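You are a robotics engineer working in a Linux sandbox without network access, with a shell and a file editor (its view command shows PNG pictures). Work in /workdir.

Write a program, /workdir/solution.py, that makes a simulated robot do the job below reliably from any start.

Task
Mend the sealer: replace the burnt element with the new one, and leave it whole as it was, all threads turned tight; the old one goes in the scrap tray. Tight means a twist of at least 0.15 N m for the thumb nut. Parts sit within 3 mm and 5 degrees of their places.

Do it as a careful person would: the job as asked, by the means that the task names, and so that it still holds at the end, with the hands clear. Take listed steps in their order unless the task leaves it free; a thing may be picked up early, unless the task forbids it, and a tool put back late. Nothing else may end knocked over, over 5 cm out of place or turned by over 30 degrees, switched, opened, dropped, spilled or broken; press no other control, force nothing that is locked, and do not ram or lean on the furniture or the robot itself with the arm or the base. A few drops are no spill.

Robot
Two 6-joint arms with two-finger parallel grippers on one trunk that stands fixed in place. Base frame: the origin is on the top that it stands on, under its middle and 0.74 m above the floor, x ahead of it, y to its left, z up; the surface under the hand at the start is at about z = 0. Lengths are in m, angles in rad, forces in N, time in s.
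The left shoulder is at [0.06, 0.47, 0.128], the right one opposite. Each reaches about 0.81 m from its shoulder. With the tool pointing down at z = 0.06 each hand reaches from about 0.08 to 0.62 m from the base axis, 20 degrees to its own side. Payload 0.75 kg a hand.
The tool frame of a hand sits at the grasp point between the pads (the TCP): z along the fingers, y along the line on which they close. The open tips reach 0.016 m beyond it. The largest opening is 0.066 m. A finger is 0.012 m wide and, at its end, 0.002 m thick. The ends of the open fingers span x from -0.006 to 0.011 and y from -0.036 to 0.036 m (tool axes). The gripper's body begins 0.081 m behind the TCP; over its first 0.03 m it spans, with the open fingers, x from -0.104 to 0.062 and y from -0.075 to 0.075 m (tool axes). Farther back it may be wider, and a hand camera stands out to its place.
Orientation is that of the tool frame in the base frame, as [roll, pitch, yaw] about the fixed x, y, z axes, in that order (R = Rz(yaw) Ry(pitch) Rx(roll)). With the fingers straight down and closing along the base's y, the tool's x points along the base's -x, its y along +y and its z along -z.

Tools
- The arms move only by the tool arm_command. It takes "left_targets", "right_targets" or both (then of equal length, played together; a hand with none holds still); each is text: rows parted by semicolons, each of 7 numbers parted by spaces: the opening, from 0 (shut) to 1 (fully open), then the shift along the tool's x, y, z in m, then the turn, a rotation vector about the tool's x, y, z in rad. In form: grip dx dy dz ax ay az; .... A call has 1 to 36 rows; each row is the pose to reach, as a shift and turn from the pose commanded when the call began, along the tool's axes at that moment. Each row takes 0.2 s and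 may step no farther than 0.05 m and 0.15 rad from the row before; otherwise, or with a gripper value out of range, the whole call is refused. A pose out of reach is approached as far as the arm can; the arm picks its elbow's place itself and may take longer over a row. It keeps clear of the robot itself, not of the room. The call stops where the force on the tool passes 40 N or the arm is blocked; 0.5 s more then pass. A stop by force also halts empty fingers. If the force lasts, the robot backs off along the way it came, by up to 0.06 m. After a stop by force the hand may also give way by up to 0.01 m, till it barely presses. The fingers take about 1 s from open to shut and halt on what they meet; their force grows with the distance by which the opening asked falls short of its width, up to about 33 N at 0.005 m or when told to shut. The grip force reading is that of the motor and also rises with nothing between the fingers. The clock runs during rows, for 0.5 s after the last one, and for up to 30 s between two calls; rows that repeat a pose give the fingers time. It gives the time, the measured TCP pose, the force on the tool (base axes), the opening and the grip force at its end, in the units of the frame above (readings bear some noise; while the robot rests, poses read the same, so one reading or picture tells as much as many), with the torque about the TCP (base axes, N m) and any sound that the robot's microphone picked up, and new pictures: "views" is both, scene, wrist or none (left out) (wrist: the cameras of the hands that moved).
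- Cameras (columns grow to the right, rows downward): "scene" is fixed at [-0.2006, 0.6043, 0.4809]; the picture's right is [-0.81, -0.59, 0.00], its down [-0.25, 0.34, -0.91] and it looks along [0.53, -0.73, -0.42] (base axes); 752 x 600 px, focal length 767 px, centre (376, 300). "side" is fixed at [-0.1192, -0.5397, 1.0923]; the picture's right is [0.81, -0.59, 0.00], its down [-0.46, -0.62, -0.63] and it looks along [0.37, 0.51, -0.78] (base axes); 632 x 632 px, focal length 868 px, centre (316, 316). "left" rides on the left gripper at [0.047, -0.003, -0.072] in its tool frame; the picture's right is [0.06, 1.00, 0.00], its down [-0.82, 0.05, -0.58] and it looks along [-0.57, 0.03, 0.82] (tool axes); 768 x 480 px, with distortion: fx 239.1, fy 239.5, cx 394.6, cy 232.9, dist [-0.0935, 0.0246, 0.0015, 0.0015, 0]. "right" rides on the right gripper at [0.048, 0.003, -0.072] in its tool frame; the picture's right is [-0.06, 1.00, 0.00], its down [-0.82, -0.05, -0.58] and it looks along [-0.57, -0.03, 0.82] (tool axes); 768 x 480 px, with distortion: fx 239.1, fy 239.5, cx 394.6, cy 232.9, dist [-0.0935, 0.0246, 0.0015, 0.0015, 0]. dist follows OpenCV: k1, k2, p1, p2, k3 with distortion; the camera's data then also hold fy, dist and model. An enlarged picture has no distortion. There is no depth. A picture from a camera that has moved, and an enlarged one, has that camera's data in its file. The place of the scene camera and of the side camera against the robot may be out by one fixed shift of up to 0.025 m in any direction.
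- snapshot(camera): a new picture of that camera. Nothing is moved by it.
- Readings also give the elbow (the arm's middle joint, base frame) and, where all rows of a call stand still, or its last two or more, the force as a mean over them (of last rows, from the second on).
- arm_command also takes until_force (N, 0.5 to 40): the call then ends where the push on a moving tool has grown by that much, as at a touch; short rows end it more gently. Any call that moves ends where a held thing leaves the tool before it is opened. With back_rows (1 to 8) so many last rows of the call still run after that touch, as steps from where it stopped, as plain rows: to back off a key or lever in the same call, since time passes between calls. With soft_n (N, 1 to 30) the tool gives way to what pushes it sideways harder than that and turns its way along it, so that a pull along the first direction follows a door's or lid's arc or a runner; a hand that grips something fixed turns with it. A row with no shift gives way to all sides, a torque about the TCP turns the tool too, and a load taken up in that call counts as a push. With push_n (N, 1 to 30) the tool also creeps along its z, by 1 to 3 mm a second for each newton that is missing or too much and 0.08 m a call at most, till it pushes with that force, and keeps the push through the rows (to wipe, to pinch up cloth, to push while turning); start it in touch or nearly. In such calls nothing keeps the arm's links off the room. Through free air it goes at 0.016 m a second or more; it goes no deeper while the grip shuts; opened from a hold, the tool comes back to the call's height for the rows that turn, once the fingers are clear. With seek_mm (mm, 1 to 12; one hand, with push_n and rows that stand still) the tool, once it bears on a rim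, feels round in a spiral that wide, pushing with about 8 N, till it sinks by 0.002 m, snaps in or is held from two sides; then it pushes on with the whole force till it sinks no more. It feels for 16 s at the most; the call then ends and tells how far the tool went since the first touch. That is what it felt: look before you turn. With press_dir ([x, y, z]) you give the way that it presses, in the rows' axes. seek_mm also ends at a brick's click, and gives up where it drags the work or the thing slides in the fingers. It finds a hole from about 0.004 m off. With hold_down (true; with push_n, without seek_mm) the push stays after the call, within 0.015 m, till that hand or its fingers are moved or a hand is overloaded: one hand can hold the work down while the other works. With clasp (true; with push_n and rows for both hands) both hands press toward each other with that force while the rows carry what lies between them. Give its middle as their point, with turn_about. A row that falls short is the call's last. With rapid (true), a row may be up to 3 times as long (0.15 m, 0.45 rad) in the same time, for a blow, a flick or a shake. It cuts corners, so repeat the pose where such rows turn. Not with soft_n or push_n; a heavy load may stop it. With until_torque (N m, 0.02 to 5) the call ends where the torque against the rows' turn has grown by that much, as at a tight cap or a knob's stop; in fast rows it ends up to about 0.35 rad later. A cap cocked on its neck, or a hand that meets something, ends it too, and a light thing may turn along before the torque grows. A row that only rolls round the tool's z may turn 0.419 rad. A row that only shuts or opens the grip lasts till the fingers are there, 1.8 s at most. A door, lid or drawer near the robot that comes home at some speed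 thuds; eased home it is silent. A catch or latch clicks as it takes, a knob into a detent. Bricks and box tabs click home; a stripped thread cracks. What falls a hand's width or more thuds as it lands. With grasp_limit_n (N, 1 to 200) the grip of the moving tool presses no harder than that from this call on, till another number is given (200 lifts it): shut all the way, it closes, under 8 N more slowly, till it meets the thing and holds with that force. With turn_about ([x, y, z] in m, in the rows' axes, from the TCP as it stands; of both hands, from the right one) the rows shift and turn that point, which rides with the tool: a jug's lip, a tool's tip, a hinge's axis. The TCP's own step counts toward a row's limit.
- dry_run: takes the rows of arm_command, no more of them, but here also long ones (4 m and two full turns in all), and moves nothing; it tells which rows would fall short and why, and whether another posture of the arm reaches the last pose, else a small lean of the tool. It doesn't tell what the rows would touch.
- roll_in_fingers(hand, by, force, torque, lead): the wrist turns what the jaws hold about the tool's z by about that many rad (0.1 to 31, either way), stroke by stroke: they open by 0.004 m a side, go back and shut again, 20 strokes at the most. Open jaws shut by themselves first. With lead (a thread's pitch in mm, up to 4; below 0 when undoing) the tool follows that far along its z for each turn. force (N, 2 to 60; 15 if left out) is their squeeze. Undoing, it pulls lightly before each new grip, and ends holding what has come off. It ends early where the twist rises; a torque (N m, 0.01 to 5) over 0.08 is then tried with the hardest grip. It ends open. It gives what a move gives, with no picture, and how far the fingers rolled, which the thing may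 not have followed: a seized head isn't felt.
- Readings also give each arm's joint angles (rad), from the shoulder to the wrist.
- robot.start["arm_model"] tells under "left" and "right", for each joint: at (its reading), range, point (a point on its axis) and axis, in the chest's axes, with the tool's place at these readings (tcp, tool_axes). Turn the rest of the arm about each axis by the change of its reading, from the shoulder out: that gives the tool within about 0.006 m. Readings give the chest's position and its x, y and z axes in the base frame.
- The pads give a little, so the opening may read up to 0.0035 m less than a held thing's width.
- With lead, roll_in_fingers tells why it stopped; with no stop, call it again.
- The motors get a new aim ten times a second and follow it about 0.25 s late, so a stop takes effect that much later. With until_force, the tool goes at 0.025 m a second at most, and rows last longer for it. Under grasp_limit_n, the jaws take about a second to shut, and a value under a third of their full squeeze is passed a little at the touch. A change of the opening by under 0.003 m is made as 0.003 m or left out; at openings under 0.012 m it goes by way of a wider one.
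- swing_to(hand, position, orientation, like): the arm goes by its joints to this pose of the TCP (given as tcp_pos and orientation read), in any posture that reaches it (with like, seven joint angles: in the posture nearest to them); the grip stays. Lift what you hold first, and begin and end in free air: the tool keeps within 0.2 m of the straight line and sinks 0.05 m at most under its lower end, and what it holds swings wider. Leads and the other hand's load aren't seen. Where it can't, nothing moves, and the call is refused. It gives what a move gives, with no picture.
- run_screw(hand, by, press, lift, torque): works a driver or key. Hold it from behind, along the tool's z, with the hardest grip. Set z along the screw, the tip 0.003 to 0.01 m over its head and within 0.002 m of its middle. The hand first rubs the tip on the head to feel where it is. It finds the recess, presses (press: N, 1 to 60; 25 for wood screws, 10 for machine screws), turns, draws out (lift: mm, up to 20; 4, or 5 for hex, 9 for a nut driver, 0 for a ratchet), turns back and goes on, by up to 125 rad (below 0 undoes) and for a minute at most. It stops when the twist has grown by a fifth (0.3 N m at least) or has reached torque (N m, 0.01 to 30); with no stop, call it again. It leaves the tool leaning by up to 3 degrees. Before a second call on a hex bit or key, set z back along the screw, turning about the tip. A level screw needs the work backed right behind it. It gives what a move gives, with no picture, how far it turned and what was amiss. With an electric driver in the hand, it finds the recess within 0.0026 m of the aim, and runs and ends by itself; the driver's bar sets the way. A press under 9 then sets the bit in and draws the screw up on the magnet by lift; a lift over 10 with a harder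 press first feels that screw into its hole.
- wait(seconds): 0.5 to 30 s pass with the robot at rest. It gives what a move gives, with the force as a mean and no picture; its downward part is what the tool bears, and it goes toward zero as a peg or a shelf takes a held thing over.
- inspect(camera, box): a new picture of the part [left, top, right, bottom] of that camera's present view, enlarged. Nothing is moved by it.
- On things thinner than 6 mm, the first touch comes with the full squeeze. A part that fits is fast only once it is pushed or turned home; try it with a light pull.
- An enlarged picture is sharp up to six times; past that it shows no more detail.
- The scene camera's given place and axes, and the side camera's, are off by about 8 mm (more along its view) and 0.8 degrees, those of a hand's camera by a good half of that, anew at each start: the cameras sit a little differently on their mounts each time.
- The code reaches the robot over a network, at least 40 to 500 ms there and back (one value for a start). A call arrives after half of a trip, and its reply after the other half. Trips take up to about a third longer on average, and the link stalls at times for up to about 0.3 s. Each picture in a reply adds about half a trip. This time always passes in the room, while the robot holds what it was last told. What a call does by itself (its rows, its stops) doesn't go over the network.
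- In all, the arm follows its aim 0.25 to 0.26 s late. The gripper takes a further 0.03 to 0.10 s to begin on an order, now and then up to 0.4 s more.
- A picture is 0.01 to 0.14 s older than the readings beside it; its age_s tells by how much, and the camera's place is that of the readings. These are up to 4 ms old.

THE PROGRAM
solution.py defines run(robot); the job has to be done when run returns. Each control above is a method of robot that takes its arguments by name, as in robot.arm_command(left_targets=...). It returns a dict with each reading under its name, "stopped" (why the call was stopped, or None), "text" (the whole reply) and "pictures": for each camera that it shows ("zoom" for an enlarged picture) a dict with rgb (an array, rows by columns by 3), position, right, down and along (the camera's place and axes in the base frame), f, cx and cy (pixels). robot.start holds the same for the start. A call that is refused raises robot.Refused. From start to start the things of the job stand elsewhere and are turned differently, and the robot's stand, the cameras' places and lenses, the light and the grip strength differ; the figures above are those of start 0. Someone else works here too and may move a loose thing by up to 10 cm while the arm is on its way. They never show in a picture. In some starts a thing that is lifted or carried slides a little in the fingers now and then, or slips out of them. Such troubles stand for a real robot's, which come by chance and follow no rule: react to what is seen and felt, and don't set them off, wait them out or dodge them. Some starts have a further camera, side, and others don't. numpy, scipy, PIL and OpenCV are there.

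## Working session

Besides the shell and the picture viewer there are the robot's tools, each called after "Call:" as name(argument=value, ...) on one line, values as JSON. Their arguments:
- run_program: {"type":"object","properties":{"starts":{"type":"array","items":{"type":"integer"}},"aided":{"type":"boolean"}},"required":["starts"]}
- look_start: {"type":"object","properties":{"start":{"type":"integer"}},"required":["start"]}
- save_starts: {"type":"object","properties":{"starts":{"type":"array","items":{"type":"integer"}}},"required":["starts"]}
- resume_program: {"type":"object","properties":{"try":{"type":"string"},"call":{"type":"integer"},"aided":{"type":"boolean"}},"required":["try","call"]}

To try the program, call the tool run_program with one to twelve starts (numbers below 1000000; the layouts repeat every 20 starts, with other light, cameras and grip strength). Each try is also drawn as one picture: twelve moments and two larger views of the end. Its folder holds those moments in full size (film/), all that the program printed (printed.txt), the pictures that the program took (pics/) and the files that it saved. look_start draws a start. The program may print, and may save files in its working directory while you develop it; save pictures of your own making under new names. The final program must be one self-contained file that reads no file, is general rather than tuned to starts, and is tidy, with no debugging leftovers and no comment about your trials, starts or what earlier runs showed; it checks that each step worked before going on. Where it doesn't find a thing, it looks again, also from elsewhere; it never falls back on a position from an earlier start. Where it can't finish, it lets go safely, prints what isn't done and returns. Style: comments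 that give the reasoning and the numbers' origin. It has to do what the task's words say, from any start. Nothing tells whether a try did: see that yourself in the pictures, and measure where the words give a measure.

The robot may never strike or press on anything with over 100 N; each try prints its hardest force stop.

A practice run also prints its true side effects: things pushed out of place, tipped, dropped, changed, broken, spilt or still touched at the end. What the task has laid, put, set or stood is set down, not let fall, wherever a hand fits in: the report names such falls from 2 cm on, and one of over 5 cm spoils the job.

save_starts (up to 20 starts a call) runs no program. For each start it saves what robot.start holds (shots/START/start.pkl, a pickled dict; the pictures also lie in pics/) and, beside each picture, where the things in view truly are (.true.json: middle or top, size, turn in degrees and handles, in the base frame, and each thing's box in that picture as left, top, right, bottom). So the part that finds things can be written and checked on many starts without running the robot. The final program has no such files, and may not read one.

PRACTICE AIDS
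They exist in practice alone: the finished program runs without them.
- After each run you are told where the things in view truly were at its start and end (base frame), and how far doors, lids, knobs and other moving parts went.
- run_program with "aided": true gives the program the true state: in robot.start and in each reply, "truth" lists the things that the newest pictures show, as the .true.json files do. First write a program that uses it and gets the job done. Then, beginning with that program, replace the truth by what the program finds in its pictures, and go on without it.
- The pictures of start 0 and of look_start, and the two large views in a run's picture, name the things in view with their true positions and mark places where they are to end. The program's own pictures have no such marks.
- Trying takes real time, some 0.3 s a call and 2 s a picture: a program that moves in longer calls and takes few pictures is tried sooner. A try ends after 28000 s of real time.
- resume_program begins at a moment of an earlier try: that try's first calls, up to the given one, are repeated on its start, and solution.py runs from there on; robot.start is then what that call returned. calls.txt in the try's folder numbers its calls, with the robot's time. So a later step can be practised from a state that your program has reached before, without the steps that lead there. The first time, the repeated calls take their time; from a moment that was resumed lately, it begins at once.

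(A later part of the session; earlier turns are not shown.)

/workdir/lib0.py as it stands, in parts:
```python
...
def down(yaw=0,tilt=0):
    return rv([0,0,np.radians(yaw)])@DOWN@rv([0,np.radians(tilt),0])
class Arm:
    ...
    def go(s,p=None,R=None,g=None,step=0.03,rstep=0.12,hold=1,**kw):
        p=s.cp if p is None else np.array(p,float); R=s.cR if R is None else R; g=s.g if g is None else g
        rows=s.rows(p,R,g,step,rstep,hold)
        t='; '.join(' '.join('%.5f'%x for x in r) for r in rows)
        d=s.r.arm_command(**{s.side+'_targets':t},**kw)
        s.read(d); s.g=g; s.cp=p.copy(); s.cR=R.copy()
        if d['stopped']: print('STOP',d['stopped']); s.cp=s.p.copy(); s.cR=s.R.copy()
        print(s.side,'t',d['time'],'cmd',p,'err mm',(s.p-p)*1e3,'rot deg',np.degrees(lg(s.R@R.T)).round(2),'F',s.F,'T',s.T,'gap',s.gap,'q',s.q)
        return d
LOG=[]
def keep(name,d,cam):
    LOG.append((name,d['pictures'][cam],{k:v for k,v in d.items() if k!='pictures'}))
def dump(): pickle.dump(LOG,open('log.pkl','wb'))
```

```bash
cd /workdir; ls runs; cat runs/*/printed.txt | tail -90
```

```text
002_start13
002_start19
002_start3
003_start3
{'position': array([-0.2092,  0.7083,  0.9278]), 'right': array([-0.8554, -0.5179,  0.    ]), 'down': array([-0.3516,  0.5807, -0.7343]), 'along': array([ 0.3803, -0.6281, -0.6789]), 'f': 3305.4, 'cx': 361.7, 'cy': 285.5, 'age_s': 0.024, 'rgb': (632, 632, 3)} 3.81 times; it has an f, cx and cy of its own
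{'position': array([-0.2092,  0.7083,  0.9278]), 'right': array([-0.8554, -0.5179,  0.    ]), 'down': array([-0.3516,  0.5807, -0.7343]), 'along': array([ 0.3803, -0.6281, -0.6789]), 'f': 3837.1, 'cx': 773.4, 'cy': 289.5, 'age_s': 0.029, 'rgb': (632, 632, 3)} 4.42 times; it has an f, cx and cy of its own
<class 'list'> [{'name': 'new element', 'centre': [0.396, -0.136, 0.021], 'size': [0.196, 0.014, 0.009], 'yaw': -76.0, 'tilt': 0, 'foot_top_z': [0.016, 0.025]}, {'name': 'element cover', 'centre': [0.278, -0.065, 0.067], 'size': [0.204, 0.062, 0.019], 'yaw': -90.0, 'tilt': 0, 'foot_top_z': [0.058, 0.077]}, {'name': 'thumb nut', 'centre': [0.263, 0.005, 0.07], 'size': [0.026, 0.026, 0.018], 'yaw': -90.0, 'tilt': 0, 'foot_top_z': [0.061, 0.079]}, {'name': 'thumb nut', 'centre': [0.263, -0.135, 0.07], 'size': [0.026, 0.026, 0.018], 'yaw': -90.0, 'tilt': 0, 'foot_top_z': [0.061, 0.079]}, {'name': 'scrap', 'top': [0.327, 0.175, 0.004], 'size': [0.094, 0.244], 'yaw': -90.0}, {'name': 'spare sealer arm', 'centre': [0.297, -0.35, 0.25], 'handles': [[0.297, -0.422, 0.327]], 'moves': 'turns', 'axis': [1.0, 0.0, 0.0], 'pivot': [0.297, -0.238, 0.098], 'now': 125.0, 'shut_open': [0.0, 125.0]}, {'name': 'scrap tray', 'centre': [0.327, 0.175, 0.013], 'size': [0.1, 0.25, 0.025], 'yaw': -90.0, 'tilt': 0, 'foot_top_z': [0.0, 0.025]}, {'name': 'spare sealer', 'centre': [0.291, -0.09, 0.056], 'size': [0.336, 0.096, 0.112], 'yaw': -90.0, 'tilt': 0, 'foot_top_z': [0.0, 0.112]}, {'name': 'element rest', 'centre': [0.396, -0.136, 0.008], 'size': [0.14, 0.04, 0.016], 'yaw': -76.0, 'tilt': 0, 'foot_top_z': [0.0, 0.016]}, {'name': 'leaflet', 'centre': [0.589, -0.226, 0.133], 'size': [0.42, 0.193, 0.265], 'yaw': -89.0, 'tilt': 0, 'foot_top_z': [0.0, 0.265]}, {'name': 'bottle cap', 'centre': [0.237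, 0.405, 0.011], 'size': [0.029, 0.029, 0.022], 'yaw': 90.0, 'tilt': 0, 'foot_top_z': [0.0, 0.022]}, {'name': 'refill bottle', 'centre': [0.327, 0.465, 0.07], 'size': [0.046, 0.046, 0.139], 'yaw': -168.0, 'tilt': 0, 'foot_top_z': [0.0, 0.139]}, {'name': 'refill bottle', 'centre': [0.412, 0.465, 0.07], 'size': [0.046, 0.046, 0.139], 'yaw': -121.0, 'tilt': 0, 'foot_top_z': [0.0, 0.139]}, {'name': 'bottle cap', 'centre': [0.237, 0.465, 0.011], 'size': [0.029, 0.029, 0.022], 'yaw': 90.0, 'tilt': 0, 'foot_top_z': [0.0, 0.022]}]
{'position': array([-0.1579, -0.1697,  1.2924]), 'right': array([ 0.1933, -0.9811,  0.    ]), 'down': array([-0.9174, -0.1807, -0.3547]), 'along': array([ 0.348 ,  0.0685, -0.935 ]), 'f': 2159.7, 'cx': 55.0, 'cy': 725.8, 'age_s': 0.077, 'rgb': (600, 752, 3)} 2.62 times; it has an f, cx and cy of its own
{'position': array([-0.1579, -0.1697,  1.2924]), 'right': array([ 0.1933, -0.9811,  0.    ]), 'down': array([-0.9174, -0.1807, -0.3547]), 'along': array([ 0.348 ,  0.0685, -0.935 ]), 'f': 4077.8, 'cx': 435.4, 'cy': 253.0, 'age_s': 0.077, 'rgb': (600, 752, 3)} 4.95 times; it has an f, cx and cy of its own
{'position': array([-0.1579, -0.1697,  1.2924]), 'right': array([ 0.1933, -0.9811,  0.    ]), 'down': array([-0.9174, -0.1807, -0.3547]), 'along': array([ 0.348 ,  0.0685, -0.935 ]), 'f': 4731.5, 'cx': 126.3, 'cy': 518.1, 'age_s': 0.092, 'rgb': (600, 752, 3)} 5.74 times; it has an f, cx and cy of its own
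{'position': array([0.0037, 0.3488, 0.8573]), 'right': array([-0.9025, -0.4307,  0.    ]), 'down': array([-0.3584,  0.751 , -0.5546]), 'along': array([ 0.2389, -0.5005, -0.8321]), 'f': 1610.5, 'cx': 718.4, 'cy': 692.2, 'age_s': 0.08, 'rgb': (632, 632, 3)} 2.27 times; it has an f, cx and cy of its own
{'position': array([0.0037, 0.3488, 0.8573]), 'right': array([-0.9025, -0.4307,  0.    ]), 'down': array([-0.3584,  0.751 , -0.5546]), 'along': array([ 0.2389, -0.5005, -0.8321]), 'f': 2459.9, 'cx': 500.0, 'cy': 239.6, 'age_s': 0.096, 'rgb': (632, 632, 3)} 3.47 times; it has an f, cx and cy of its own
{'position': array([0.0037, 0.3488, 0.8573]), 'right': array([-0.9025, -0.4307,  0.    ]), 'down': array([-0.3584,  0.751 , -0.5546]), 'along': array([ 0.2389, -0.5005, -0.8321]), 'f': 2984.7, 'cx': 737.3, 'cy': 436.1, 'age_s': 0.075, 'rgb': (632, 632, 3)} 4.21 times; it has an f, cx and cy of its own
<class 'list'> [{'name': 'new element', 'centre': [0.408, -0.015, 0.021], 'size': [0.196, 0.014, 0.009], 'yaw': -95.0, 'tilt': 0, 'foot_top_z': [0.016, 0.025]}, {'name': 'element cover', 'centre': [0.278, -0.065, 0.067], 'size': [0.204, 0.062, 0.019], 'yaw': -90.0, 'tilt': 0, 'foot_top_z': [0.058, 0.077]}, {'name': 'thumb nut', 'centre': [0.263, 0.005, 0.07], 'size': [0.026, 0.026, 0.018], 'yaw': -90.0, 'tilt': 0, 'foot_top_z': [0.061, 0.079]}, {'name': 'thumb nut', 'centre': [0.263, -0.135, 0.07], 'size': [0.026, 0.026, 0.018], 'yaw': -90.0, 'tilt': 0, 'foot_top_z': [0.061, 0.079]}, {'name': 'burnt element', 'centre': [0.297, -0.065, 0.069], 'size': [0.196, 0.014, 0.009], 'yaw': -90.0, 'tilt': 0, 'foot_top_z': [0.064, 0.073]}, {'name': 'scrap', 'top': [0.327, 0.175, 0.004], 'size': [0.094, 0.244], 'yaw': -90.0}, {'name': 'spare sealer arm', 'centre': [0.297, -0.35, 0.25], 'handles':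 [[0.297, -0.422, 0.327]], 'moves': 'turns', 'axis': [1.0, 0.0, 0.0], 'pivot': [0.297, -0.238, 0.098], 'now': 125.0, 'shut_open': [0.0, 125.0]}, {'name': 'spare sealer', 'centre': [0.291, -0.09, 0.056], 'size': [0.336, 0.096, 0.112], 'yaw': -90.0, 'tilt': 0, 'foot_top_z': [0.0, 0.112]}, {'name': 'scrap tray', 'centre': [0.327, 0.175, 0.013], 'size': [0.1, 0.25, 0.025], 'yaw': -90.0, 'tilt': 0, 'foot_top_z': [0.0, 0.025]}, {'name': 'element rest', 'centre': [0.408, -0.015, 0.008], 'size': [0.14, 0.04, 0.016], 'yaw': -95.0, 'tilt': 0, 'foot_top_z': [0.0, 0.016]}, {'name': 'leaflet', 'centre': [0.587, -0.172, 0.133], 'size': [0.42, 0.193, 0.265], 'yaw': -89.0, 'tilt': 0, 'foot_top_z': [0.0, 0.265]}, {'name': 'bottle cap', 'centre': [0.237, 0.405, 0.011], 'size': [0.029, 0.029, 0.022], 'yaw': 90.0, 'tilt': 0, 'foot_top_z': [0.0, 0.022]}, {'name': 'refill bottle', 'centre': [0.327, 0.465, 0.07], 'size': [0.046, 0.046, 0.139], 'yaw': -168.0, 'tilt': 0, 'foot_top_z': [0.0, 0.139]}]
{'position': array([-0.2325,  0.5753,  0.3575]), 'right': array([-0.799 , -0.6014,  0.    ]), 'down': array([-0.1611,  0.214 , -0.9635]), 'along': array([ 0.5794, -0.7698, -0.2678]), 'f': 1776.7, 'cx': 705.8, 'cy': 423.1, 'age_s': 0.046, 'rgb': (600, 752, 3)} 2.20 times; it has an f, cx and cy of its own
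{'position': array([-0.2325,  0.5753,  0.3575]), 'right': array([-0.799 , -0.6014,  0.    ]), 'down': array([-0.1611,  0.214 , -0.9635]), 'along': array([ 0.5794, -0.7698, -0.2678]), 'f': 2724.9, 'cx': 448.5, 'cy': 111.2, 'age_s': 0.036, 'rgb': (600, 752, 3)} 3.37 times; it has an f, cx and cy of its own
{'position': array([-0.2325,  0.5753,  0.3575]), 'right': array([-0.799 , -0.6014,  0.    ]), 'down': array([-0.1611,  0.214 , -0.9635]), 'along': array([ 0.5794, -0.7698, -0.2678]), 'f': 3198.1, 'cx': 926.1, 'cy': -28.5, 'age_s': 0.027, 'rgb': (600, 752, 3)} 3.96 times; it has an f, cx and cy of its own
{'position': array([0.6159, 0.716 , 0.9807]), 'right': array([-0.9281,  0.3723,  0.    ]), 'down': array([ 0.2652,  0.6613, -0.7017]), 'along': array([-0.2612, -0.6513, -0.7125]), 'f': 2078.4, 'cx': 756.5, 'cy': 317.2, 'age_s': 0.021, 'rgb': (632, 632, 3)} 2.39 times; it has an f, cx and cy of its own
{'position': array([0.6159, 0.716 , 0.9807]), 'right': array([-0.9281,  0.3723,  0.    ]), 'down': array([ 0.2652,  0.6613, -0.7017]), 'along': array([-0.2612, -0.6513, -0.7125]), 'f': 3285.7, 'cx': 257.3, 'cy': 227.1, 'age_s': 0.035, 'rgb': (632, 632, 3)} 3.78 times; it has an f, cx and cy of its own
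{'position': array([0.6159, 0.716 , 0.9807]), 'right': array([-0.9281,  0.3723,  0.    ]), 'down': array([ 0.2652,  0.6613, -0.7017]), 'along': array([-0.2612, -0.6513, -0.7125]), 'f': 3517.3, 'cx': 546.9, 'cy': -72.9, 'age_s': 0.049, 'rgb': (632, 632, 3)} 4.05 times; it has an f, cx and cy of its own
left t 2.0 cmd [0.25 0.25 0.25] err mm [ 1.8 -1.5 -1.4] rot deg [0.4  0.4  0.11] F [ 5.4 -7.7  4.2] T [0.2  0.2  0.03] gap 0.066 q [ 0.859 -0.202  0.     1.724 -0.002  1.642  0.859]
right t 3.9 cmd [ 0.278 -0.065  0.227] err mm [-1.5 -2.7  2. ] rot deg [ 0.03  0.06 -0.03] F [ -6.7 -12.3  -4.5] T [-0.17  0.16  0.04] gap 0.066 q [1.077 0.353 0.    1.084 0.002 1.705 1.077]
time: 3.9
left_tcp_pos: [0.2517, 0.2488, 0.2484]
left_orientation: [3.123, -0.014, -3.14]
left_wrist_force: [5.0, -6.9, 4.5]
left_ft_torque: [0.19, 0.18, -0.01]
left_finger_gap: 0.066
left_grip_force: 0.0
left_joint angles: [0.857, -0.202, 0.0, 1.726, -0.002, 1.642, 0.859]
left_elbow: [0.059, 0.4719, 0.4341]
right_tcp_pos: [0.2765, -0.0677, 0.229]
right_orientation: [3.141, -0.001, 3.141]
right_wrist_force: [-6.7, -12.3, -4.5]
right_ft_torque: [-0.17, 0.16, 0.04]
right_finger_gap: 0.066
right_grip_force: 0.1
right_joint angles: [1.077, 0.353, 0.0, 1.084, 0.002, 1.705, 1.077]
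right_elbow: [0.136, -0.3291, 0.389]
right joints allow a turn about the tool's z of: [1.92, -4.014]
chest position: [0.0001, -0.0002, 0.1281]
chest axes: [[1.0, 0.0, 0.0], [0.0, 1.0, 0.0], [0.0, 0.0, 1.0]]
right t 5.4 cmd [ 0.268 -0.065  0.167] err mm [ 1.4 -1.  -7.8] rot deg [-0.89  0.46 -0.09] F [ 6.1 10.6  3.3] T [-0.23  0.18  0.02] gap 0.066 q [1.093 0.356 0.    1.314 0.002 1.491 1.093]
right t 6.9 cmd [ 0.263 -0.135  0.117] err mm [ 0.4  1.  -8.4] rot deg [-1.01  0.57 -0.09] F [ 6.5 11.3  0.5] T [-0.22  0.12 -0.07] gap 0.066 q [1.026 0.19  0.    1.731 0.002 1.241 1.026]
right t 8.8 cmd [0.263 0.005 0.117] err mm [ 0.3 -2.6  1.4] rot deg [ 0.21 -0.11 -0.09] F [ -7.  -15.   -3.3] T [ 0.25 -0.02  0.01] gap 0.066 q [1.164 0.583 0.    1.079 0.    1.475 1.166]
right t 10.3 cmd [ 0.298 -0.065  0.127] err mm [ -2.2   2.8 -12.1] rot deg [-1.41  0.69  0.04] F [ 7.8 14.  -0.2] T [-0.2   0.14 -0.03] gap 0.066 q [1.045 0.443 0.    1.325 0.    1.401 1.045]
right t 12.6 cmd [ 0.298 -0.065  0.127] err mm [ -1.5   1.1 -12.5] rot deg [-1.28  0.75 -0.1 ] F [ 6.1 11.   0.4] T [-0.09  0.11 -0.01] gap 0.066 q [1.044 0.44  0.    1.333 0.    1.395 0.26 ]
right t 14.9 cmd [ 0.298 -0.065  0.127] err mm [ -0.5   0.7 -11.9] rot deg [-1.2   0.72 -0.02] F [ 2.4  3.9 -1.2] T [ 0.04 -0.04 -0.04] gap 0.066 q [ 1.042  0.438  0.     1.333  0.     1.395 -0.531]
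right t 16.2 cmd [ 0.298 -0.125  0.127] err mm [ 0.2 -0.4 -9.9] rot deg [-1.03  0.61  0.1 ] F [ 6.8  9.3 -1.4] T [ 0.04  0.02 -0.01] gap 0.066 q [ 0.967  0.264  0.     1.597 -0.002  1.302 -0.606]
right t 17.7 cmd [ 0.298 -0.125  0.127] err mm [ 0.3 -1.6  1.8] rot deg [ 0.29 -0.41 -0.15] F [ -6.1 -12.8  -2.7] T [ 0.3  -0.06  0.03] gap 0.066 q [ 1.047  0.433  0.     1.333 -0.176  1.672 -0.513]
right t 19.8 cmd [ 0.298 -0.125  0.127] err mm [ 0.1  1.3 -8.7] rot deg [-1.21  0.57  0.08] F [ 7.8  9.8 -0.4] T [-0.22  0.13  0.07] gap 0.066 q [ 0.866  0.11   0.     1.845  0.269  0.958 -0.838]
right t 23.4 cmd [ 0.298 -0.065  0.127] err mm [ 0.3 -3.   3.3] rot deg [-0.09 -0.4   0.09] F [ -5.8 -11.6  -3.3] T [ 0.19 -0.16  0.01] gap 0.066 q [ 1.038  0.398  0.     1.346 -0.007  1.396  1.038]
right t 27.1 cmd [ 0.298 -0.045  0.127] err mm [ 2.1 -1.5  2.4] rot deg [ 0.17 -0.21  0.3 ] F [ -7.9 -12.   -3.7] T [ 0.19 -0.18  0.  ] gap 0.066 q [1.056 0.469 0.    1.234 0.    1.435 2.621]
right t 30.9 cmd [ 0.278 -0.065  0.147] err mm [  2.4   2.1 -11.3] rot deg [-1.29  0.4  -0.2 ] F [ 8.  13.1  0.5] T [ 0.21 -0.16 -0.01] gap 0.066 q [ 1.075  0.398  0.     1.326 -0.003  1.442  1.08 ]
right t 31.9 cmd [ 0.279 -0.065  0.147] err mm [  1.2   1.9 -11.2] rot deg [-1.29  0.52 -0.2 ] F [ 6.6 11.7 -0.1] T [ 0.22 -0.13 -0.02] gap 0.066 q [ 1.077  0.398  0.     1.326 -0.003  1.442  1.08 ]
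right t 33.0 cmd [ 0.28  -0.065  0.147] err mm [  0.    1.6 -11.1] rot deg [-1.41  0.52  0.04] F [ 1.5  2.6 -2.5] T [ 0.13 -0.1  -0.02] gap 0.066 q [ 1.077  0.398  0.     1.326 -0.003  1.443  1.077]
right t 34.0 cmd [ 0.281 -0.065  0.147] err mm [ -0.5   1.5 -10.7] rot deg [-1.29  0.51  0.1 ] F [ 0.4  1.4 -3.8] T [ 0.22 -0.11 -0.05] gap 0.066 q [ 1.075  0.396  0.     1.326 -0.003  1.443  1.073]
right t 35.0 cmd [ 0.282 -0.065  0.147] err mm [ -1.4   1.5 -10.4] rot deg [-1.29  0.51  0.1 ] F [ 0.3  2.  -4. ] T [ 0.17 -0.14 -0.01] gap 0.066 q [ 1.075  0.396  0.     1.326 -0.003  1.443  1.073]
right t 36.1 cmd [ 0.283 -0.065  0.147] err mm [ -2.    1.2 -10. ] rot deg [-1.29  0.51  0.1 ] F [ 0.6 -0.4 -4.3] T [ 0.22 -0.17  0.03] gap 0.066 q [ 1.073  0.396  0.     1.326 -0.003  1.445  1.073]
right t 37.1 cmd [ 0.284 -0.065  0.147] err mm [-1.6  0.5 -9.6] rot deg [-1.29  0.52  0.04] F [-0.8 -0.3 -3.9] T [ 0.1  -0.09 -0.01] gap 0.066 q [ 1.07   0.396  0.     1.325 -0.003  1.445  1.07 ]
right t 38.1 cmd [ 0.283 -0.065  0.147] err mm [-0.5  0.6 -9.3] rot deg [-1.29  0.52  0.04] F [-0.8 -0.9 -3.3] T [ 0.06 -0.04  0.  ] gap 0.066 q [ 1.07   0.394  0.     1.325 -0.003  1.445  1.07 ]
right t 39.2 cmd [ 0.282 -0.065  0.147] err mm [ 0.6  0.4 -9.3] rot deg [-1.18  0.4  -0.03] F [ 2.4  3.  -0.5] T [ 0.01 -0.06 -0.01] gap 0.066 q [ 1.07   0.394  0.     1.325 -0.003  1.445  1.07 ]
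right t 40.2 cmd [ 0.281 -0.065  0.147] err mm [ 1.6  0.4 -9.1] rot deg [-1.18  0.4  -0.03] F [4.9 7.7 0.4] T [-0.03  0.04  0.03] gap 0.066 q [ 1.07   0.394  0.     1.325 -0.003  1.445  1.07 ]
right t 41.2 cmd [ 0.28  -0.065  0.147] err mm [ 2.1  0.5 -9. ] rot deg [-1.18  0.4  -0.03] F [ 4.1  6.2 -1.7] T [ 0.02 -0.06 -0.02] gap 0.066 q [ 1.072  0.394  0.     1.325 -0.003  1.445  1.07 ]
right t 42.2 cmd [ 0.279 -0.065  0.147] err mm [ 2.7  0.2 -8.9] rot deg [-1.18  0.51  0.1 ] F [ 7.1 11.6  1.9] T [-0.15  0.06  0.03] gap 0.066 q [ 1.072  0.394  0.     1.326 -0.003  1.445  1.07 ]
right t 43.3 cmd [ 0.278 -0.065  0.147] err mm [ 2.6  0.8 -8.8] rot deg [-1.29  0.51  0.1 ] F [ 5.8 11.7  1.7] T [-0.14  0.08  0.03] gap 0.066 q [ 1.075  0.393  0.     1.326 -0.003  1.445  1.073]
right t 44.4 cmd [ 0.278 -0.064  0.147] err mm [ 2.1  0.  -8.7] rot deg [-1.18  0.51  0.1 ] F [ 2.   4.4 -2.7] T [ 0.11 -0.08  0.04] gap 0.066 q [ 1.075  0.393  0.     1.326 -0.002  1.445  1.073]
right t 45.4 cmd [ 0.278 -0.063  0.147] err mm [ 1.8 -0.6 -8.7] rot deg [-1.18  0.4   0.1 ] F [ 0.8  0.1 -3.3] T [ 0.06 -0.1   0.02] gap 0.066 q [ 1.077  0.393  0.     1.326 -0.002  1.445  1.075]
right t 46.5 cmd [ 0.278 -0.062  0.147] err mm [ 0.9 -1.2 -8.3] rot deg [-1.18  0.4   0.1 ] F [-1.7 -2.1 -4.4] T [ 0.18 -0.07  0.05] gap 0.066 q [ 1.079  0.393  0.     1.326 -0.002  1.445  1.077]
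right t 47.5 cmd [ 0.278 -0.061  0.147] err mm [ 1.2 -0.9 -6.2] rot deg [-0.89  0.29  0.09] F [-3.6 -7.1 -4.4] T [ 0.24 -0.15  0.04] gap 0.066 q [ 1.079  0.393  0.     1.319 -0.002  1.447  1.077]
right t 48.5 cmd [ 0.278 -0.06   0.147] err mm [ 1.2 -1.7 -5.9] rot deg [-0.78  0.29  0.09] F [-3.1 -6.4 -3.9] T [ 0.2  -0.14  0.03] gap 0.066 q [ 1.079  0.393  0.     1.319 -0.002  1.447  1.077]
right t 49.6 cmd [ 0.278 -0.059  0.147] err mm [ 1.6 -1.5 -3.2] rot deg [-0.61  0.11  0.09] F [-3.8 -9.  -5.2] T [ 0.25 -0.13  0.07] gap 0.066 q [ 1.08   0.391  0.     1.309 -0.002  1.45   1.077]
right t 50.6 cmd [ 0.278 -0.06   0.147] err mm [ 1.5 -0.3 -3. ] rot deg [-0.61  0.11  0.09] F [ 0.7 -0.1 -0.3] T [ 0.01 -0.04  0.01] gap 0.066 q [ 1.08   0.393  0.     1.309 -0.002  1.45   1.079]
right t 51.7 cmd [ 0.278 -0.061  0.147] err mm [ 1.5  0.6 -3.1] rot deg [-0.61  0.11  0.09] F [4.6 6.8 1.4] T [-0.12 -0.01  0.03] gap 0.066 q [ 1.08   0.391  0.     1.309 -0.002  1.45   1.079]
right t 52.7 cmd [ 0.278 -0.062  0.147] err mm [ 1.4  1.5 -3.2] rot deg [-0.61  0.11  0.09] F [3.6 8.  3.3] T [-0.14  0.04  0.01] gap 0.066 q [ 1.08   0.391  0.     1.309 -0.002  1.45   1.079]
right t 53.7 cmd [ 0.278 -0.063  0.147] err mm [ 1.   1.7 -5. ] rot deg [-0.89  0.29  0.09] F [6.1 9.3 2.6] T [-0.19  0.12  0.  ] gap 0.066 q [ 1.08   0.391  0.     1.316 -0.002  1.45   1.079]
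right t 54.8 cmd [ 0.278 -0.064  0.147] err mm [ 0.3  1.1 -7.5] rot deg [-1.07  0.4   0.09] F [ 6.2 11.9  3.2] T [-0.27  0.11  0.03] gap 0.066 q [ 1.08   0.391  0.     1.325 -0.002  1.447  1.079]
right t 55.8 cmd [ 0.278 -0.065  0.147] err mm [ 0.3  1.9 -7.5] rot deg [-1.07  0.4   0.09] F [ 5.5 10.5  2.8] T [-0.2   0.11  0.02] gap 0.066 q [ 1.08   0.391  0.     1.326 -0.002  1.445  1.079]
right t 56.8 cmd [ 0.278 -0.065  0.148] err mm [ 0.   1.6 -8.9] rot deg [-1.18  0.4   0.1 ] F [5.4 9.6 0.6] T [-0.08 -0.02 -0.04] gap 0.066 q [ 1.08   0.391  0.     1.328 -0.002  1.445  1.079]
right t 57.9 cmd [ 0.278 -0.065  0.149] err mm [ 0.   1.5 -9.7] rot deg [-1.18  0.4   0.1 ] F [ 3.9  6.2 -1.1] T [ 0.08 -0.09 -0.01] gap 0.066 q [ 1.08   0.389  0.     1.328 -0.002  1.445  1.079]
right t 58.9 cmd [ 0.278 -0.065  0.15 ] err mm [ -0.7   0.8 -10.6] rot deg [-1.41  0.57  0.1 ] F [ 2.4  2.4 -3.5] T [ 0.24 -0.14  0.05] gap 0.066 q [ 1.08   0.389  0.     1.328 -0.002  1.45   1.079]
right t 59.9 cmd [ 0.278 -0.065  0.151] err mm [ -0.7   0.7 -11.2] rot deg [-1.41  0.57  0.1 ] F [ 1.9  3.4 -4.3] T [ 0.21 -0.11 -0.02] gap 0.066 q [ 1.08   0.389  0.     1.328 -0.002  1.452  1.079]
right t 60.9 cmd [ 0.278 -0.065  0.152] err mm [ -0.5   0.5 -11.8] rot deg [-1.41  0.57  0.1 ] F [ 1.2  2.5 -3.3] T [ 0.24 -0.13  0.01] gap 0.066 q [ 1.08   0.387  0.     1.328 -0.002  1.452  1.079]
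right t 62.0 cmd [ 0.278 -0.065  0.153] err mm [ -0.6   0.2 -12.3] rot deg [-1.52  0.57  0.1 ] F [-1.3 -2.2 -5.2] T [ 0.2  -0.13  0.  ] gap 0.066 q [ 1.08   0.387  0.     1.326 -0.002  1.456  1.079]
right t 63.0 cmd [ 0.278 -0.065  0.152] err mm [ -0.6   0.4 -11. ] rot deg [-1.52  0.57  0.1 ] F [ 0.2 -0.8 -4.7] T [ 0.22 -0.12  0.  ] gap 0.066 q [ 1.08   0.387  0.     1.326 -0.002  1.456  1.079]
right t 64.1 cmd [ 0.278 -0.065  0.151] err mm [-0.5  0.5 -9.6] rot deg [-1.41  0.57  0.16] F [ 1.8  2.9 -2. ] T [-0.06  0.02  0.  ] gap 0.066 q [ 1.079  0.387  0.     1.325 -0.002  1.456  1.079]
right t 65.1 cmd [ 0.278 -0.065  0.15 ] err mm [-0.5  0.4 -8.3] rot deg [-1.41  0.57  0.16] F [ 1.5  4.3 -0.6] T [-0.14  0.04  0.01] gap 0.066 q [ 1.079  0.386  0.     1.325 -0.002  1.456  1.079]
right t 66.1 cmd [ 0.278 -0.065  0.149] err mm [ 0.   1.1 -7.3] rot deg [-1.18  0.4   0.1 ] F [4.2 7.8 1.8] T [-0.23  0.11  0.  ] gap 0.066 q [ 1.079  0.386  0.     1.325 -0.002  1.452  1.077]
right t 67.1 cmd [ 0.278 -0.065  0.148] err mm [ 0.   1.  -6.3] rot deg [-1.12  0.4   0.1 ] F [3.3 6.4 1.4] T [-0.19  0.1  -0.05] gap 0.066 q [ 1.079  0.386  0.     1.326 -0.002  1.452  1.077]
right t 68.2 cmd [ 0.278 -0.065  0.147] err mm [ 0.4  1.8 -5.3] rot deg [-0.89  0.34  0.09] F [3.4 7.5 1.7] T [-0.21  0.1   0.05] gap 0.066 q [ 1.079  0.386  0.     1.326 -0.002  1.447  1.077]
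right t 69.6 cmd [ 0.278 -0.065  0.147] err mm [ 0.6  1.7 -7.7] rot deg [-0.84  0.23  0.09] F [ 5.6 11.3  1.6] T [-0.27  0.08 -0.04] gap 0.046 q [ 1.079  0.386  0.     1.335 -0.002  1.436  1.077]
right t 70.9 cmd [ 0.278 -0.065  0.147] err mm [ 0.3  1.  -7.4] rot deg [-1.01  0.34  0.09] F [ 0.2  0.4 -3.2] T [ 0.21 -0.03 -0.04] gap 0.026 q [ 1.079  0.384  0.     1.335 -0.003  1.44   1.077]
right t 72.2 cmd [ 0.278 -0.065  0.147] err mm [ 0.6  1.5 -7.4] rot deg [-0.84  0.23  0.09] F [3.4 7.8 0.7] T [-0.21  0.07  0.05] gap 0.013 q [ 1.079  0.384  0.     1.335 -0.003  1.436  1.077]
right t 73.5 cmd [ 0.278 -0.065  0.147] err mm [ 0.   1.6 -7.4] rot deg [-0.72  0.4   0.09] F [ 0.5  0.5 -1.7] T [ 0.21 -0.18  0.02] gap 0.0 q [1.079 0.384 0.    1.335 0.    1.436 1.075]
```

```bash
cd /workdir; ls runs/003_start3; cat > mont.py <<'EOF'
import sys,pickle,cv2,numpy as np
def mont(ims,out,cols=3,w=660):
    ims=[cv2.resize(i,(w,int(w*i.shape[0]/i.shape[1])),interpolation=cv2.INTER_AREA) for i in ims]
    h=max(i.shape[0] for i in ims)
    ims=[np.vstack([i,np.zeros((h-i.shape[0],w,3),np.uint8)]) for i in ims]
    while len(ims)%cols: ims.append(np.zeros_like(ims[0]))
    cv2.imwrite(out,np.vstack([np.hstack(ims[i:i+cols]) for i in range(0,len(ims),cols)]))
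if __name__=='__main__':
    L=pickle.load(open(sys.argv[1]+'/log.pkl','rb'))
    sel=sys.argv[3:] 
    ims=[]
    for n,p,d in L:
        if sel and n not in sel: continue
        im=p['rgb'][:,:,::-1].copy(); cv2.putText(im,n,(5,25),0,0.8,(0,255,255),2); ims.append(im)
    mont(ims,'my/m.png',int(sys.argv[2]),min(768,2000//int(sys.argv[2])))
EOF
python3 mont.py runs/003_start3 3 v0 v1 v2 v3 v4 v6 v7 v8 v11 g0.4 g0.2 g0
```

```text
calls.txt
film
film.png
log.pkl
pics
printed.txt
solution.py
```

View /workdir/my/m.png

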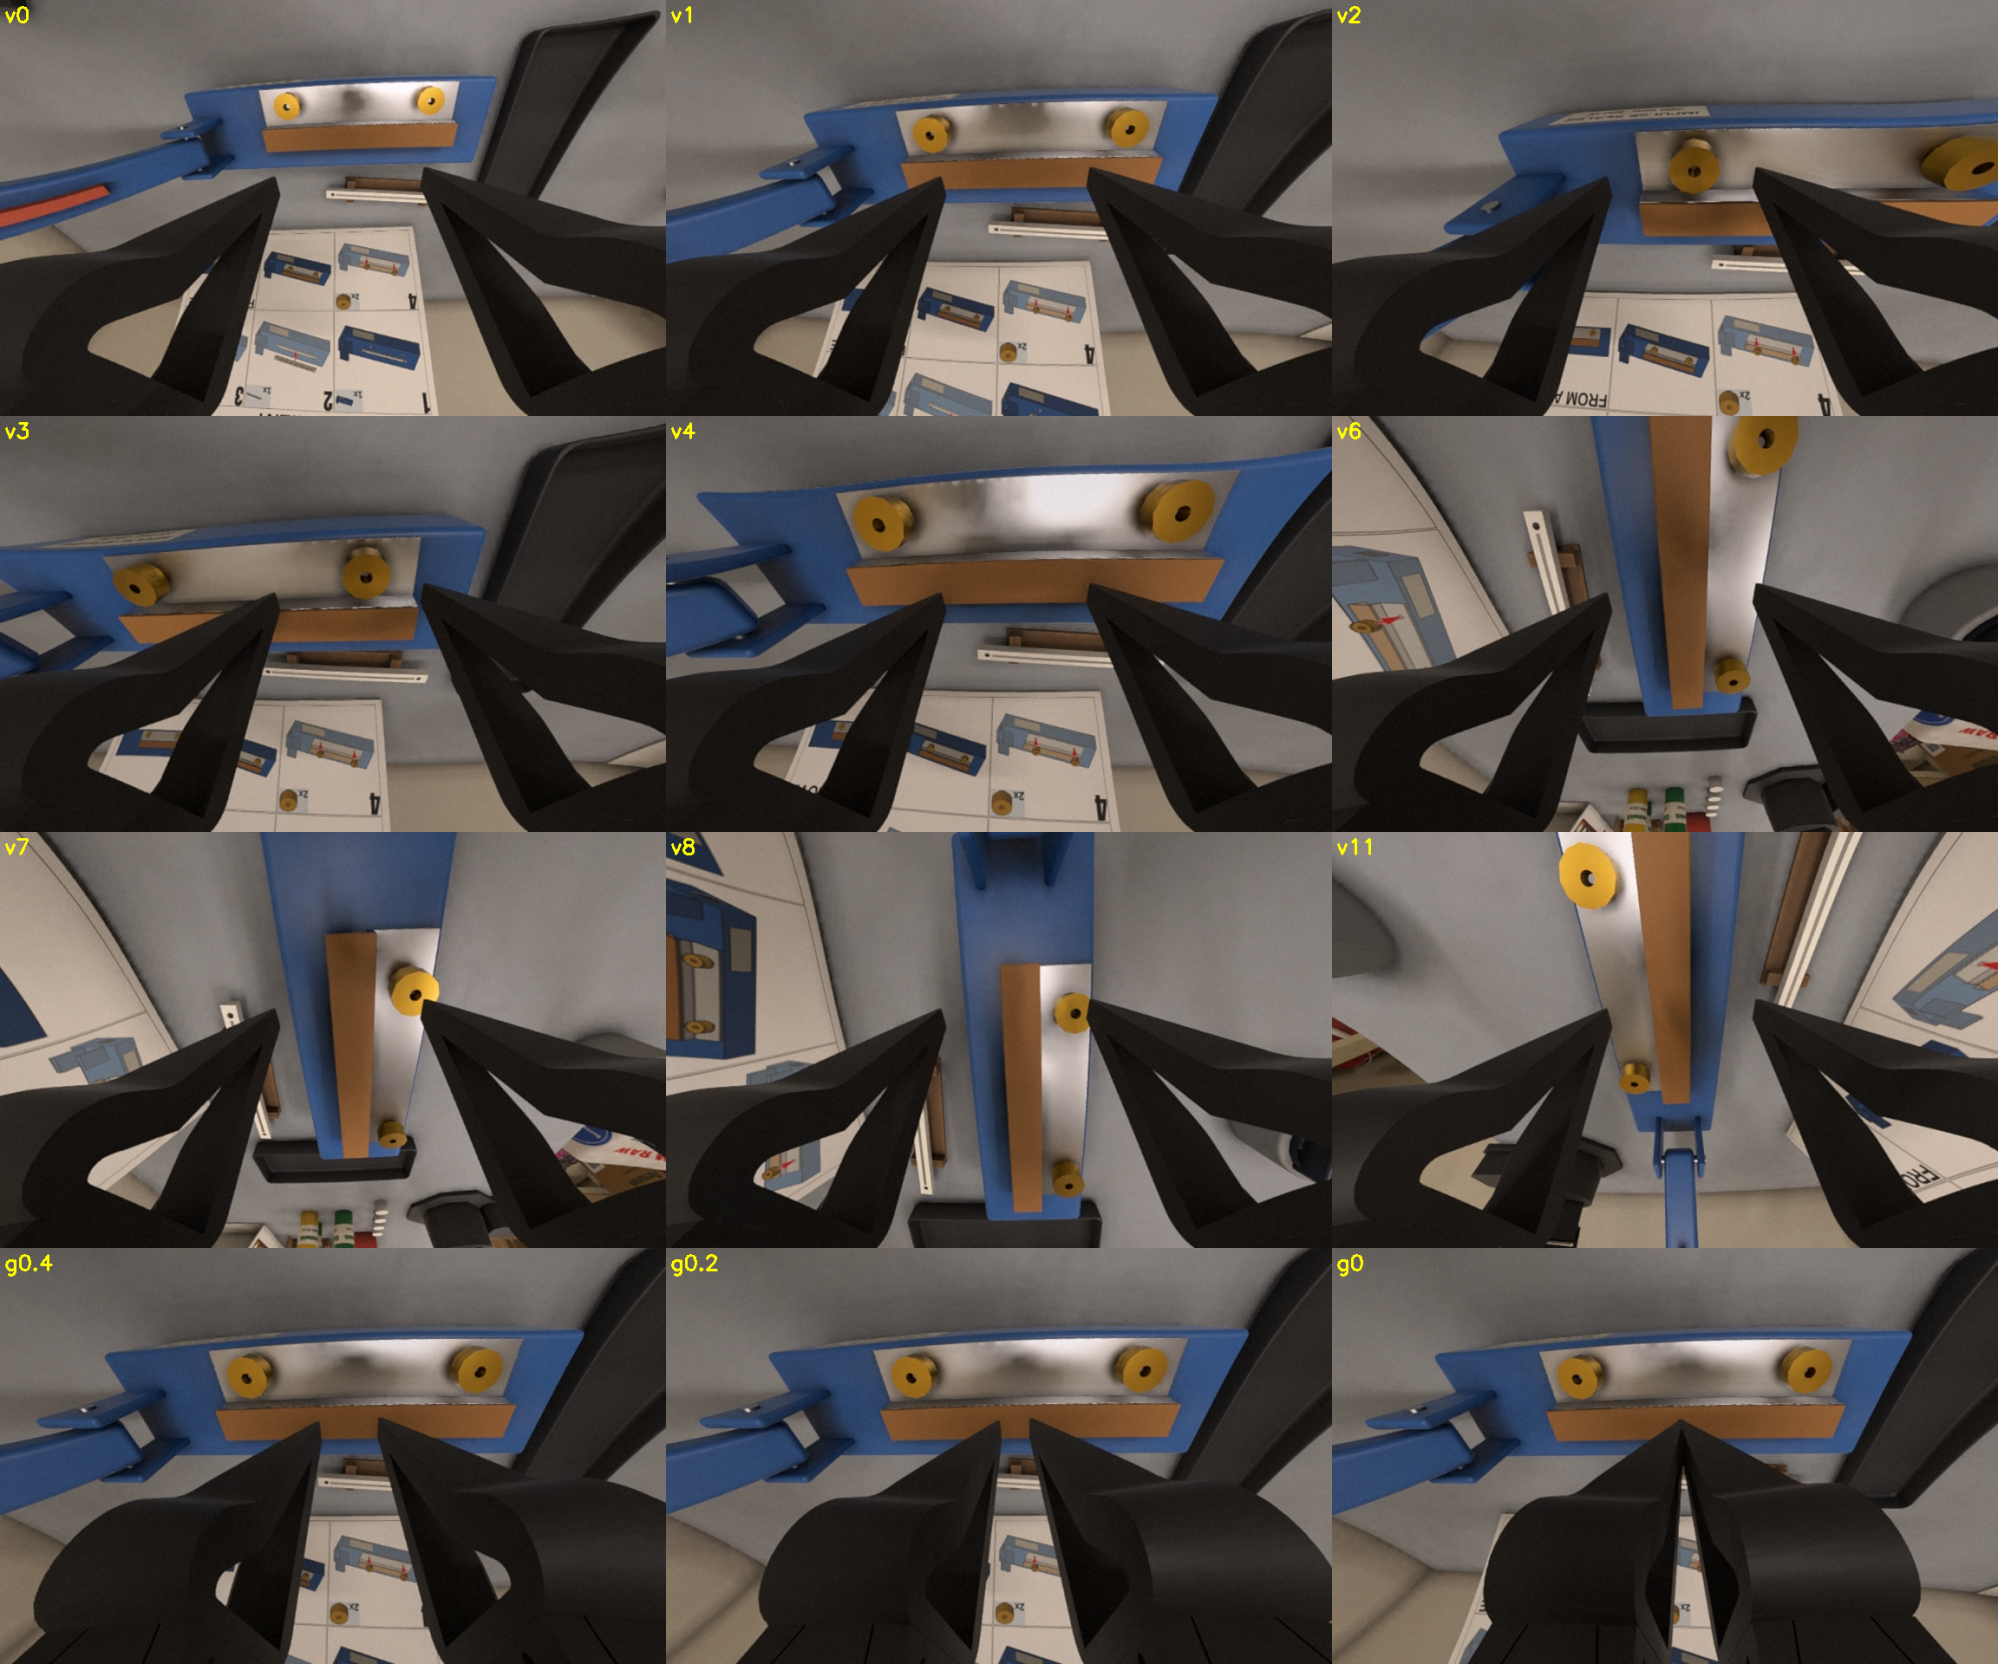

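```bash
cd /workdir; sed -i "s/^        print(s.side,'t'/        if 0: print(s.side,'t'/" lib0.py; cat lib0.py > solution.py; cat >> solution.py <<'EOF'
def zoom(robot,name,cam,box,d0):
    d=robot.inspect(camera=cam,box=box); LOG.append((name,d['pictures']['zoom'],{k:v for k,v in d0.items() if k!='pictures'}))
def run(robot):
    th={t['name']:t for t in robot.start['truth']}
    c=np.array(th['element cover']['centre'])
    R=Arm(robot,'right'); L=Arm(robot,'left')
    L.go([0.2,0.25,0.25])
    d=R.go(c+[-0.015,-0.07,0.07],down(0),views='wrist'); keep('a',d,'right')
    zoom(robot,'a1','right',[270,110,526,270],d)
    zoom(robot,'a2','right',[330,130,458,210],d)
    d=R.go(c+[-0.1,0.07,0.08],down(0,0),views='wrist'); keep('b',d,'right')
    for g in [1,0.4,0.2,0]:
        d=R.go(g=g,views='wrist'); keep('g%s'%g,d,'right')
        zoom(robot,'gz%s'%g,'right',[270,170,526,330],d)
    R.go(g=1)
    # left hand looks at the right hand's fingers from the side
    R.go([0.26,0.0,0.16],down(0))
    d=L.go([0.25,0.13,0.17],down(-90,0),views='wrist'); keep('l',d,'left')
    zoom(robot,'l1','left',[270,170,526,400],d)
    dump()
EOF
```

```text
(no output)
```

Call:
run_program(starts=[3], aided=true)

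```text
start 3: the program ran to its end; ended at 19 s after 17 calls; force stops 0; side effects: none; picture: runs/004_start3/film.png
truly, at the start (base frame, m): new element middle [0.408, -0.015, 0.021], turned -95.0 degrees; element cover middle [0.278, -0.065, 0.067], turned -90.0 degrees; thumb nut middle [0.263, 0.005, 0.07], turned -90.0 degrees; thumb nut middle [0.263, -0.135, 0.07], turned -90.0 degrees; burnt element middle [0.297, -0.065, 0.069], turned -90.0 degrees; scrap top [0.327, 0.175, 0.004], turned -90.0 degrees; spare sealer arm middle [0.297, -0.35, 0.25], turned to 125.0 degrees (shut 0.0, open 125.0); spare sealer middle [0.291, -0.09, 0.056], turned -90.0 degrees; scrap tray middle [0.327, 0.175, 0.013], turned -90.0 degrees; element rest middle [0.408, -0.015, 0.008], turned -95.0 degrees; leaflet middle [0.587, -0.172, 0.133], turned -89.0 degrees; bottle cap middle [0.237, 0.405, 0.011], turned 90.0 degrees; refill bottle middle [0.327, 0.465, 0.07], turned -168.0 degrees
truly, at the end (base frame, m): new element middle [0.408, -0.015, 0.021], turned -95.0 degrees; element cover middle [0.278, -0.065, 0.067], turned -90.0 degrees; thumb nut middle [0.263, 0.005, 0.07], turned -90.0 degrees; thumb nut middle [0.263, -0.135, 0.07], turned -90.0 degrees; burnt element middle [0.297, -0.065, 0.069], turned -90.0 degrees; scrap top [0.327, 0.175, 0.004], turned -90.0 degrees; spare sealer middle [0.291, -0.09, 0.056], turned -90.0 degrees; scrap tray middle [0.327, 0.175, 0.013], turned -90.0 degrees; element rest middle [0.408, -0.015, 0.008], turned -95.0 degrees; bottle cap middle [0.237, 0.405, 0.011], turned 90.0 degrees; spare sealer arm middle [0.297, -0.35, 0.25], turned to 125.0 degrees (shut 0.0, open 125.0); leaflet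 middle [0.587, -0.172, 0.133], turned -89.0 degrees; refill bottle middle [0.412, 0.465, 0.07], turned -121.0 degrees
truly, parts that move: spare sealer arm turns from 0 (shut) to 125 (open) degrees: 125 at the start, 125 to 125 on the way, 125 at the end
```

```bash
cd /workdir; python3 mont.py runs/004_start3 3 a a1 a2 gz1 gz0.4 gz0.2 gz0 l l1; python3 -c "
import pickle
for n,p,d in pickle.load(open('runs/004_start3/log.pkl','rb'))[:3]: print(n,{k:(v if k!='rgb' else v.shape) for k,v in p.items()})"
```

```text
a {'position': array([ 0.2167, -0.1336,  0.213 ]), 'right': array([0.0618, 0.998 , 0.0118]), 'down': array([ 0.8127, -0.0572,  0.5799]), 'along': array([ 0.5794, -0.0263, -0.8146]), 'f': 239.1, 'cx': 394.6, 'cy': 232.9, 'fy': 239.5, 'dist': array([-0.0935,  0.0246,  0.0015,  0.0015,  0.    ]), 'model': 'radial', 'age_s': 0.039, 'rgb': (480, 768, 3)}
a1 {'position': array([ 0.2167, -0.1336,  0.2129]), 'right': array([0.0618, 0.998 , 0.0118]), 'down': array([ 0.8127, -0.0572,  0.5799]), 'along': array([ 0.5794, -0.0263, -0.8146]), 'f': 682.0, 'cx': 374.6, 'cy': 370.2, 'age_s': 0.04, 'rgb': (480, 768, 3)}
a2 {'position': array([ 0.2166, -0.1337,  0.2129]), 'right': array([0.0618, 0.998 , 0.0116]), 'down': array([ 0.8127, -0.057 ,  0.5798]), 'along': array([ 0.5793, -0.0264, -0.8147]), 'f': 1389.1, 'cx': 388.4, 'cy': 613.2, 'age_s': 0.03, 'rgb': (480, 768, 3)}
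```

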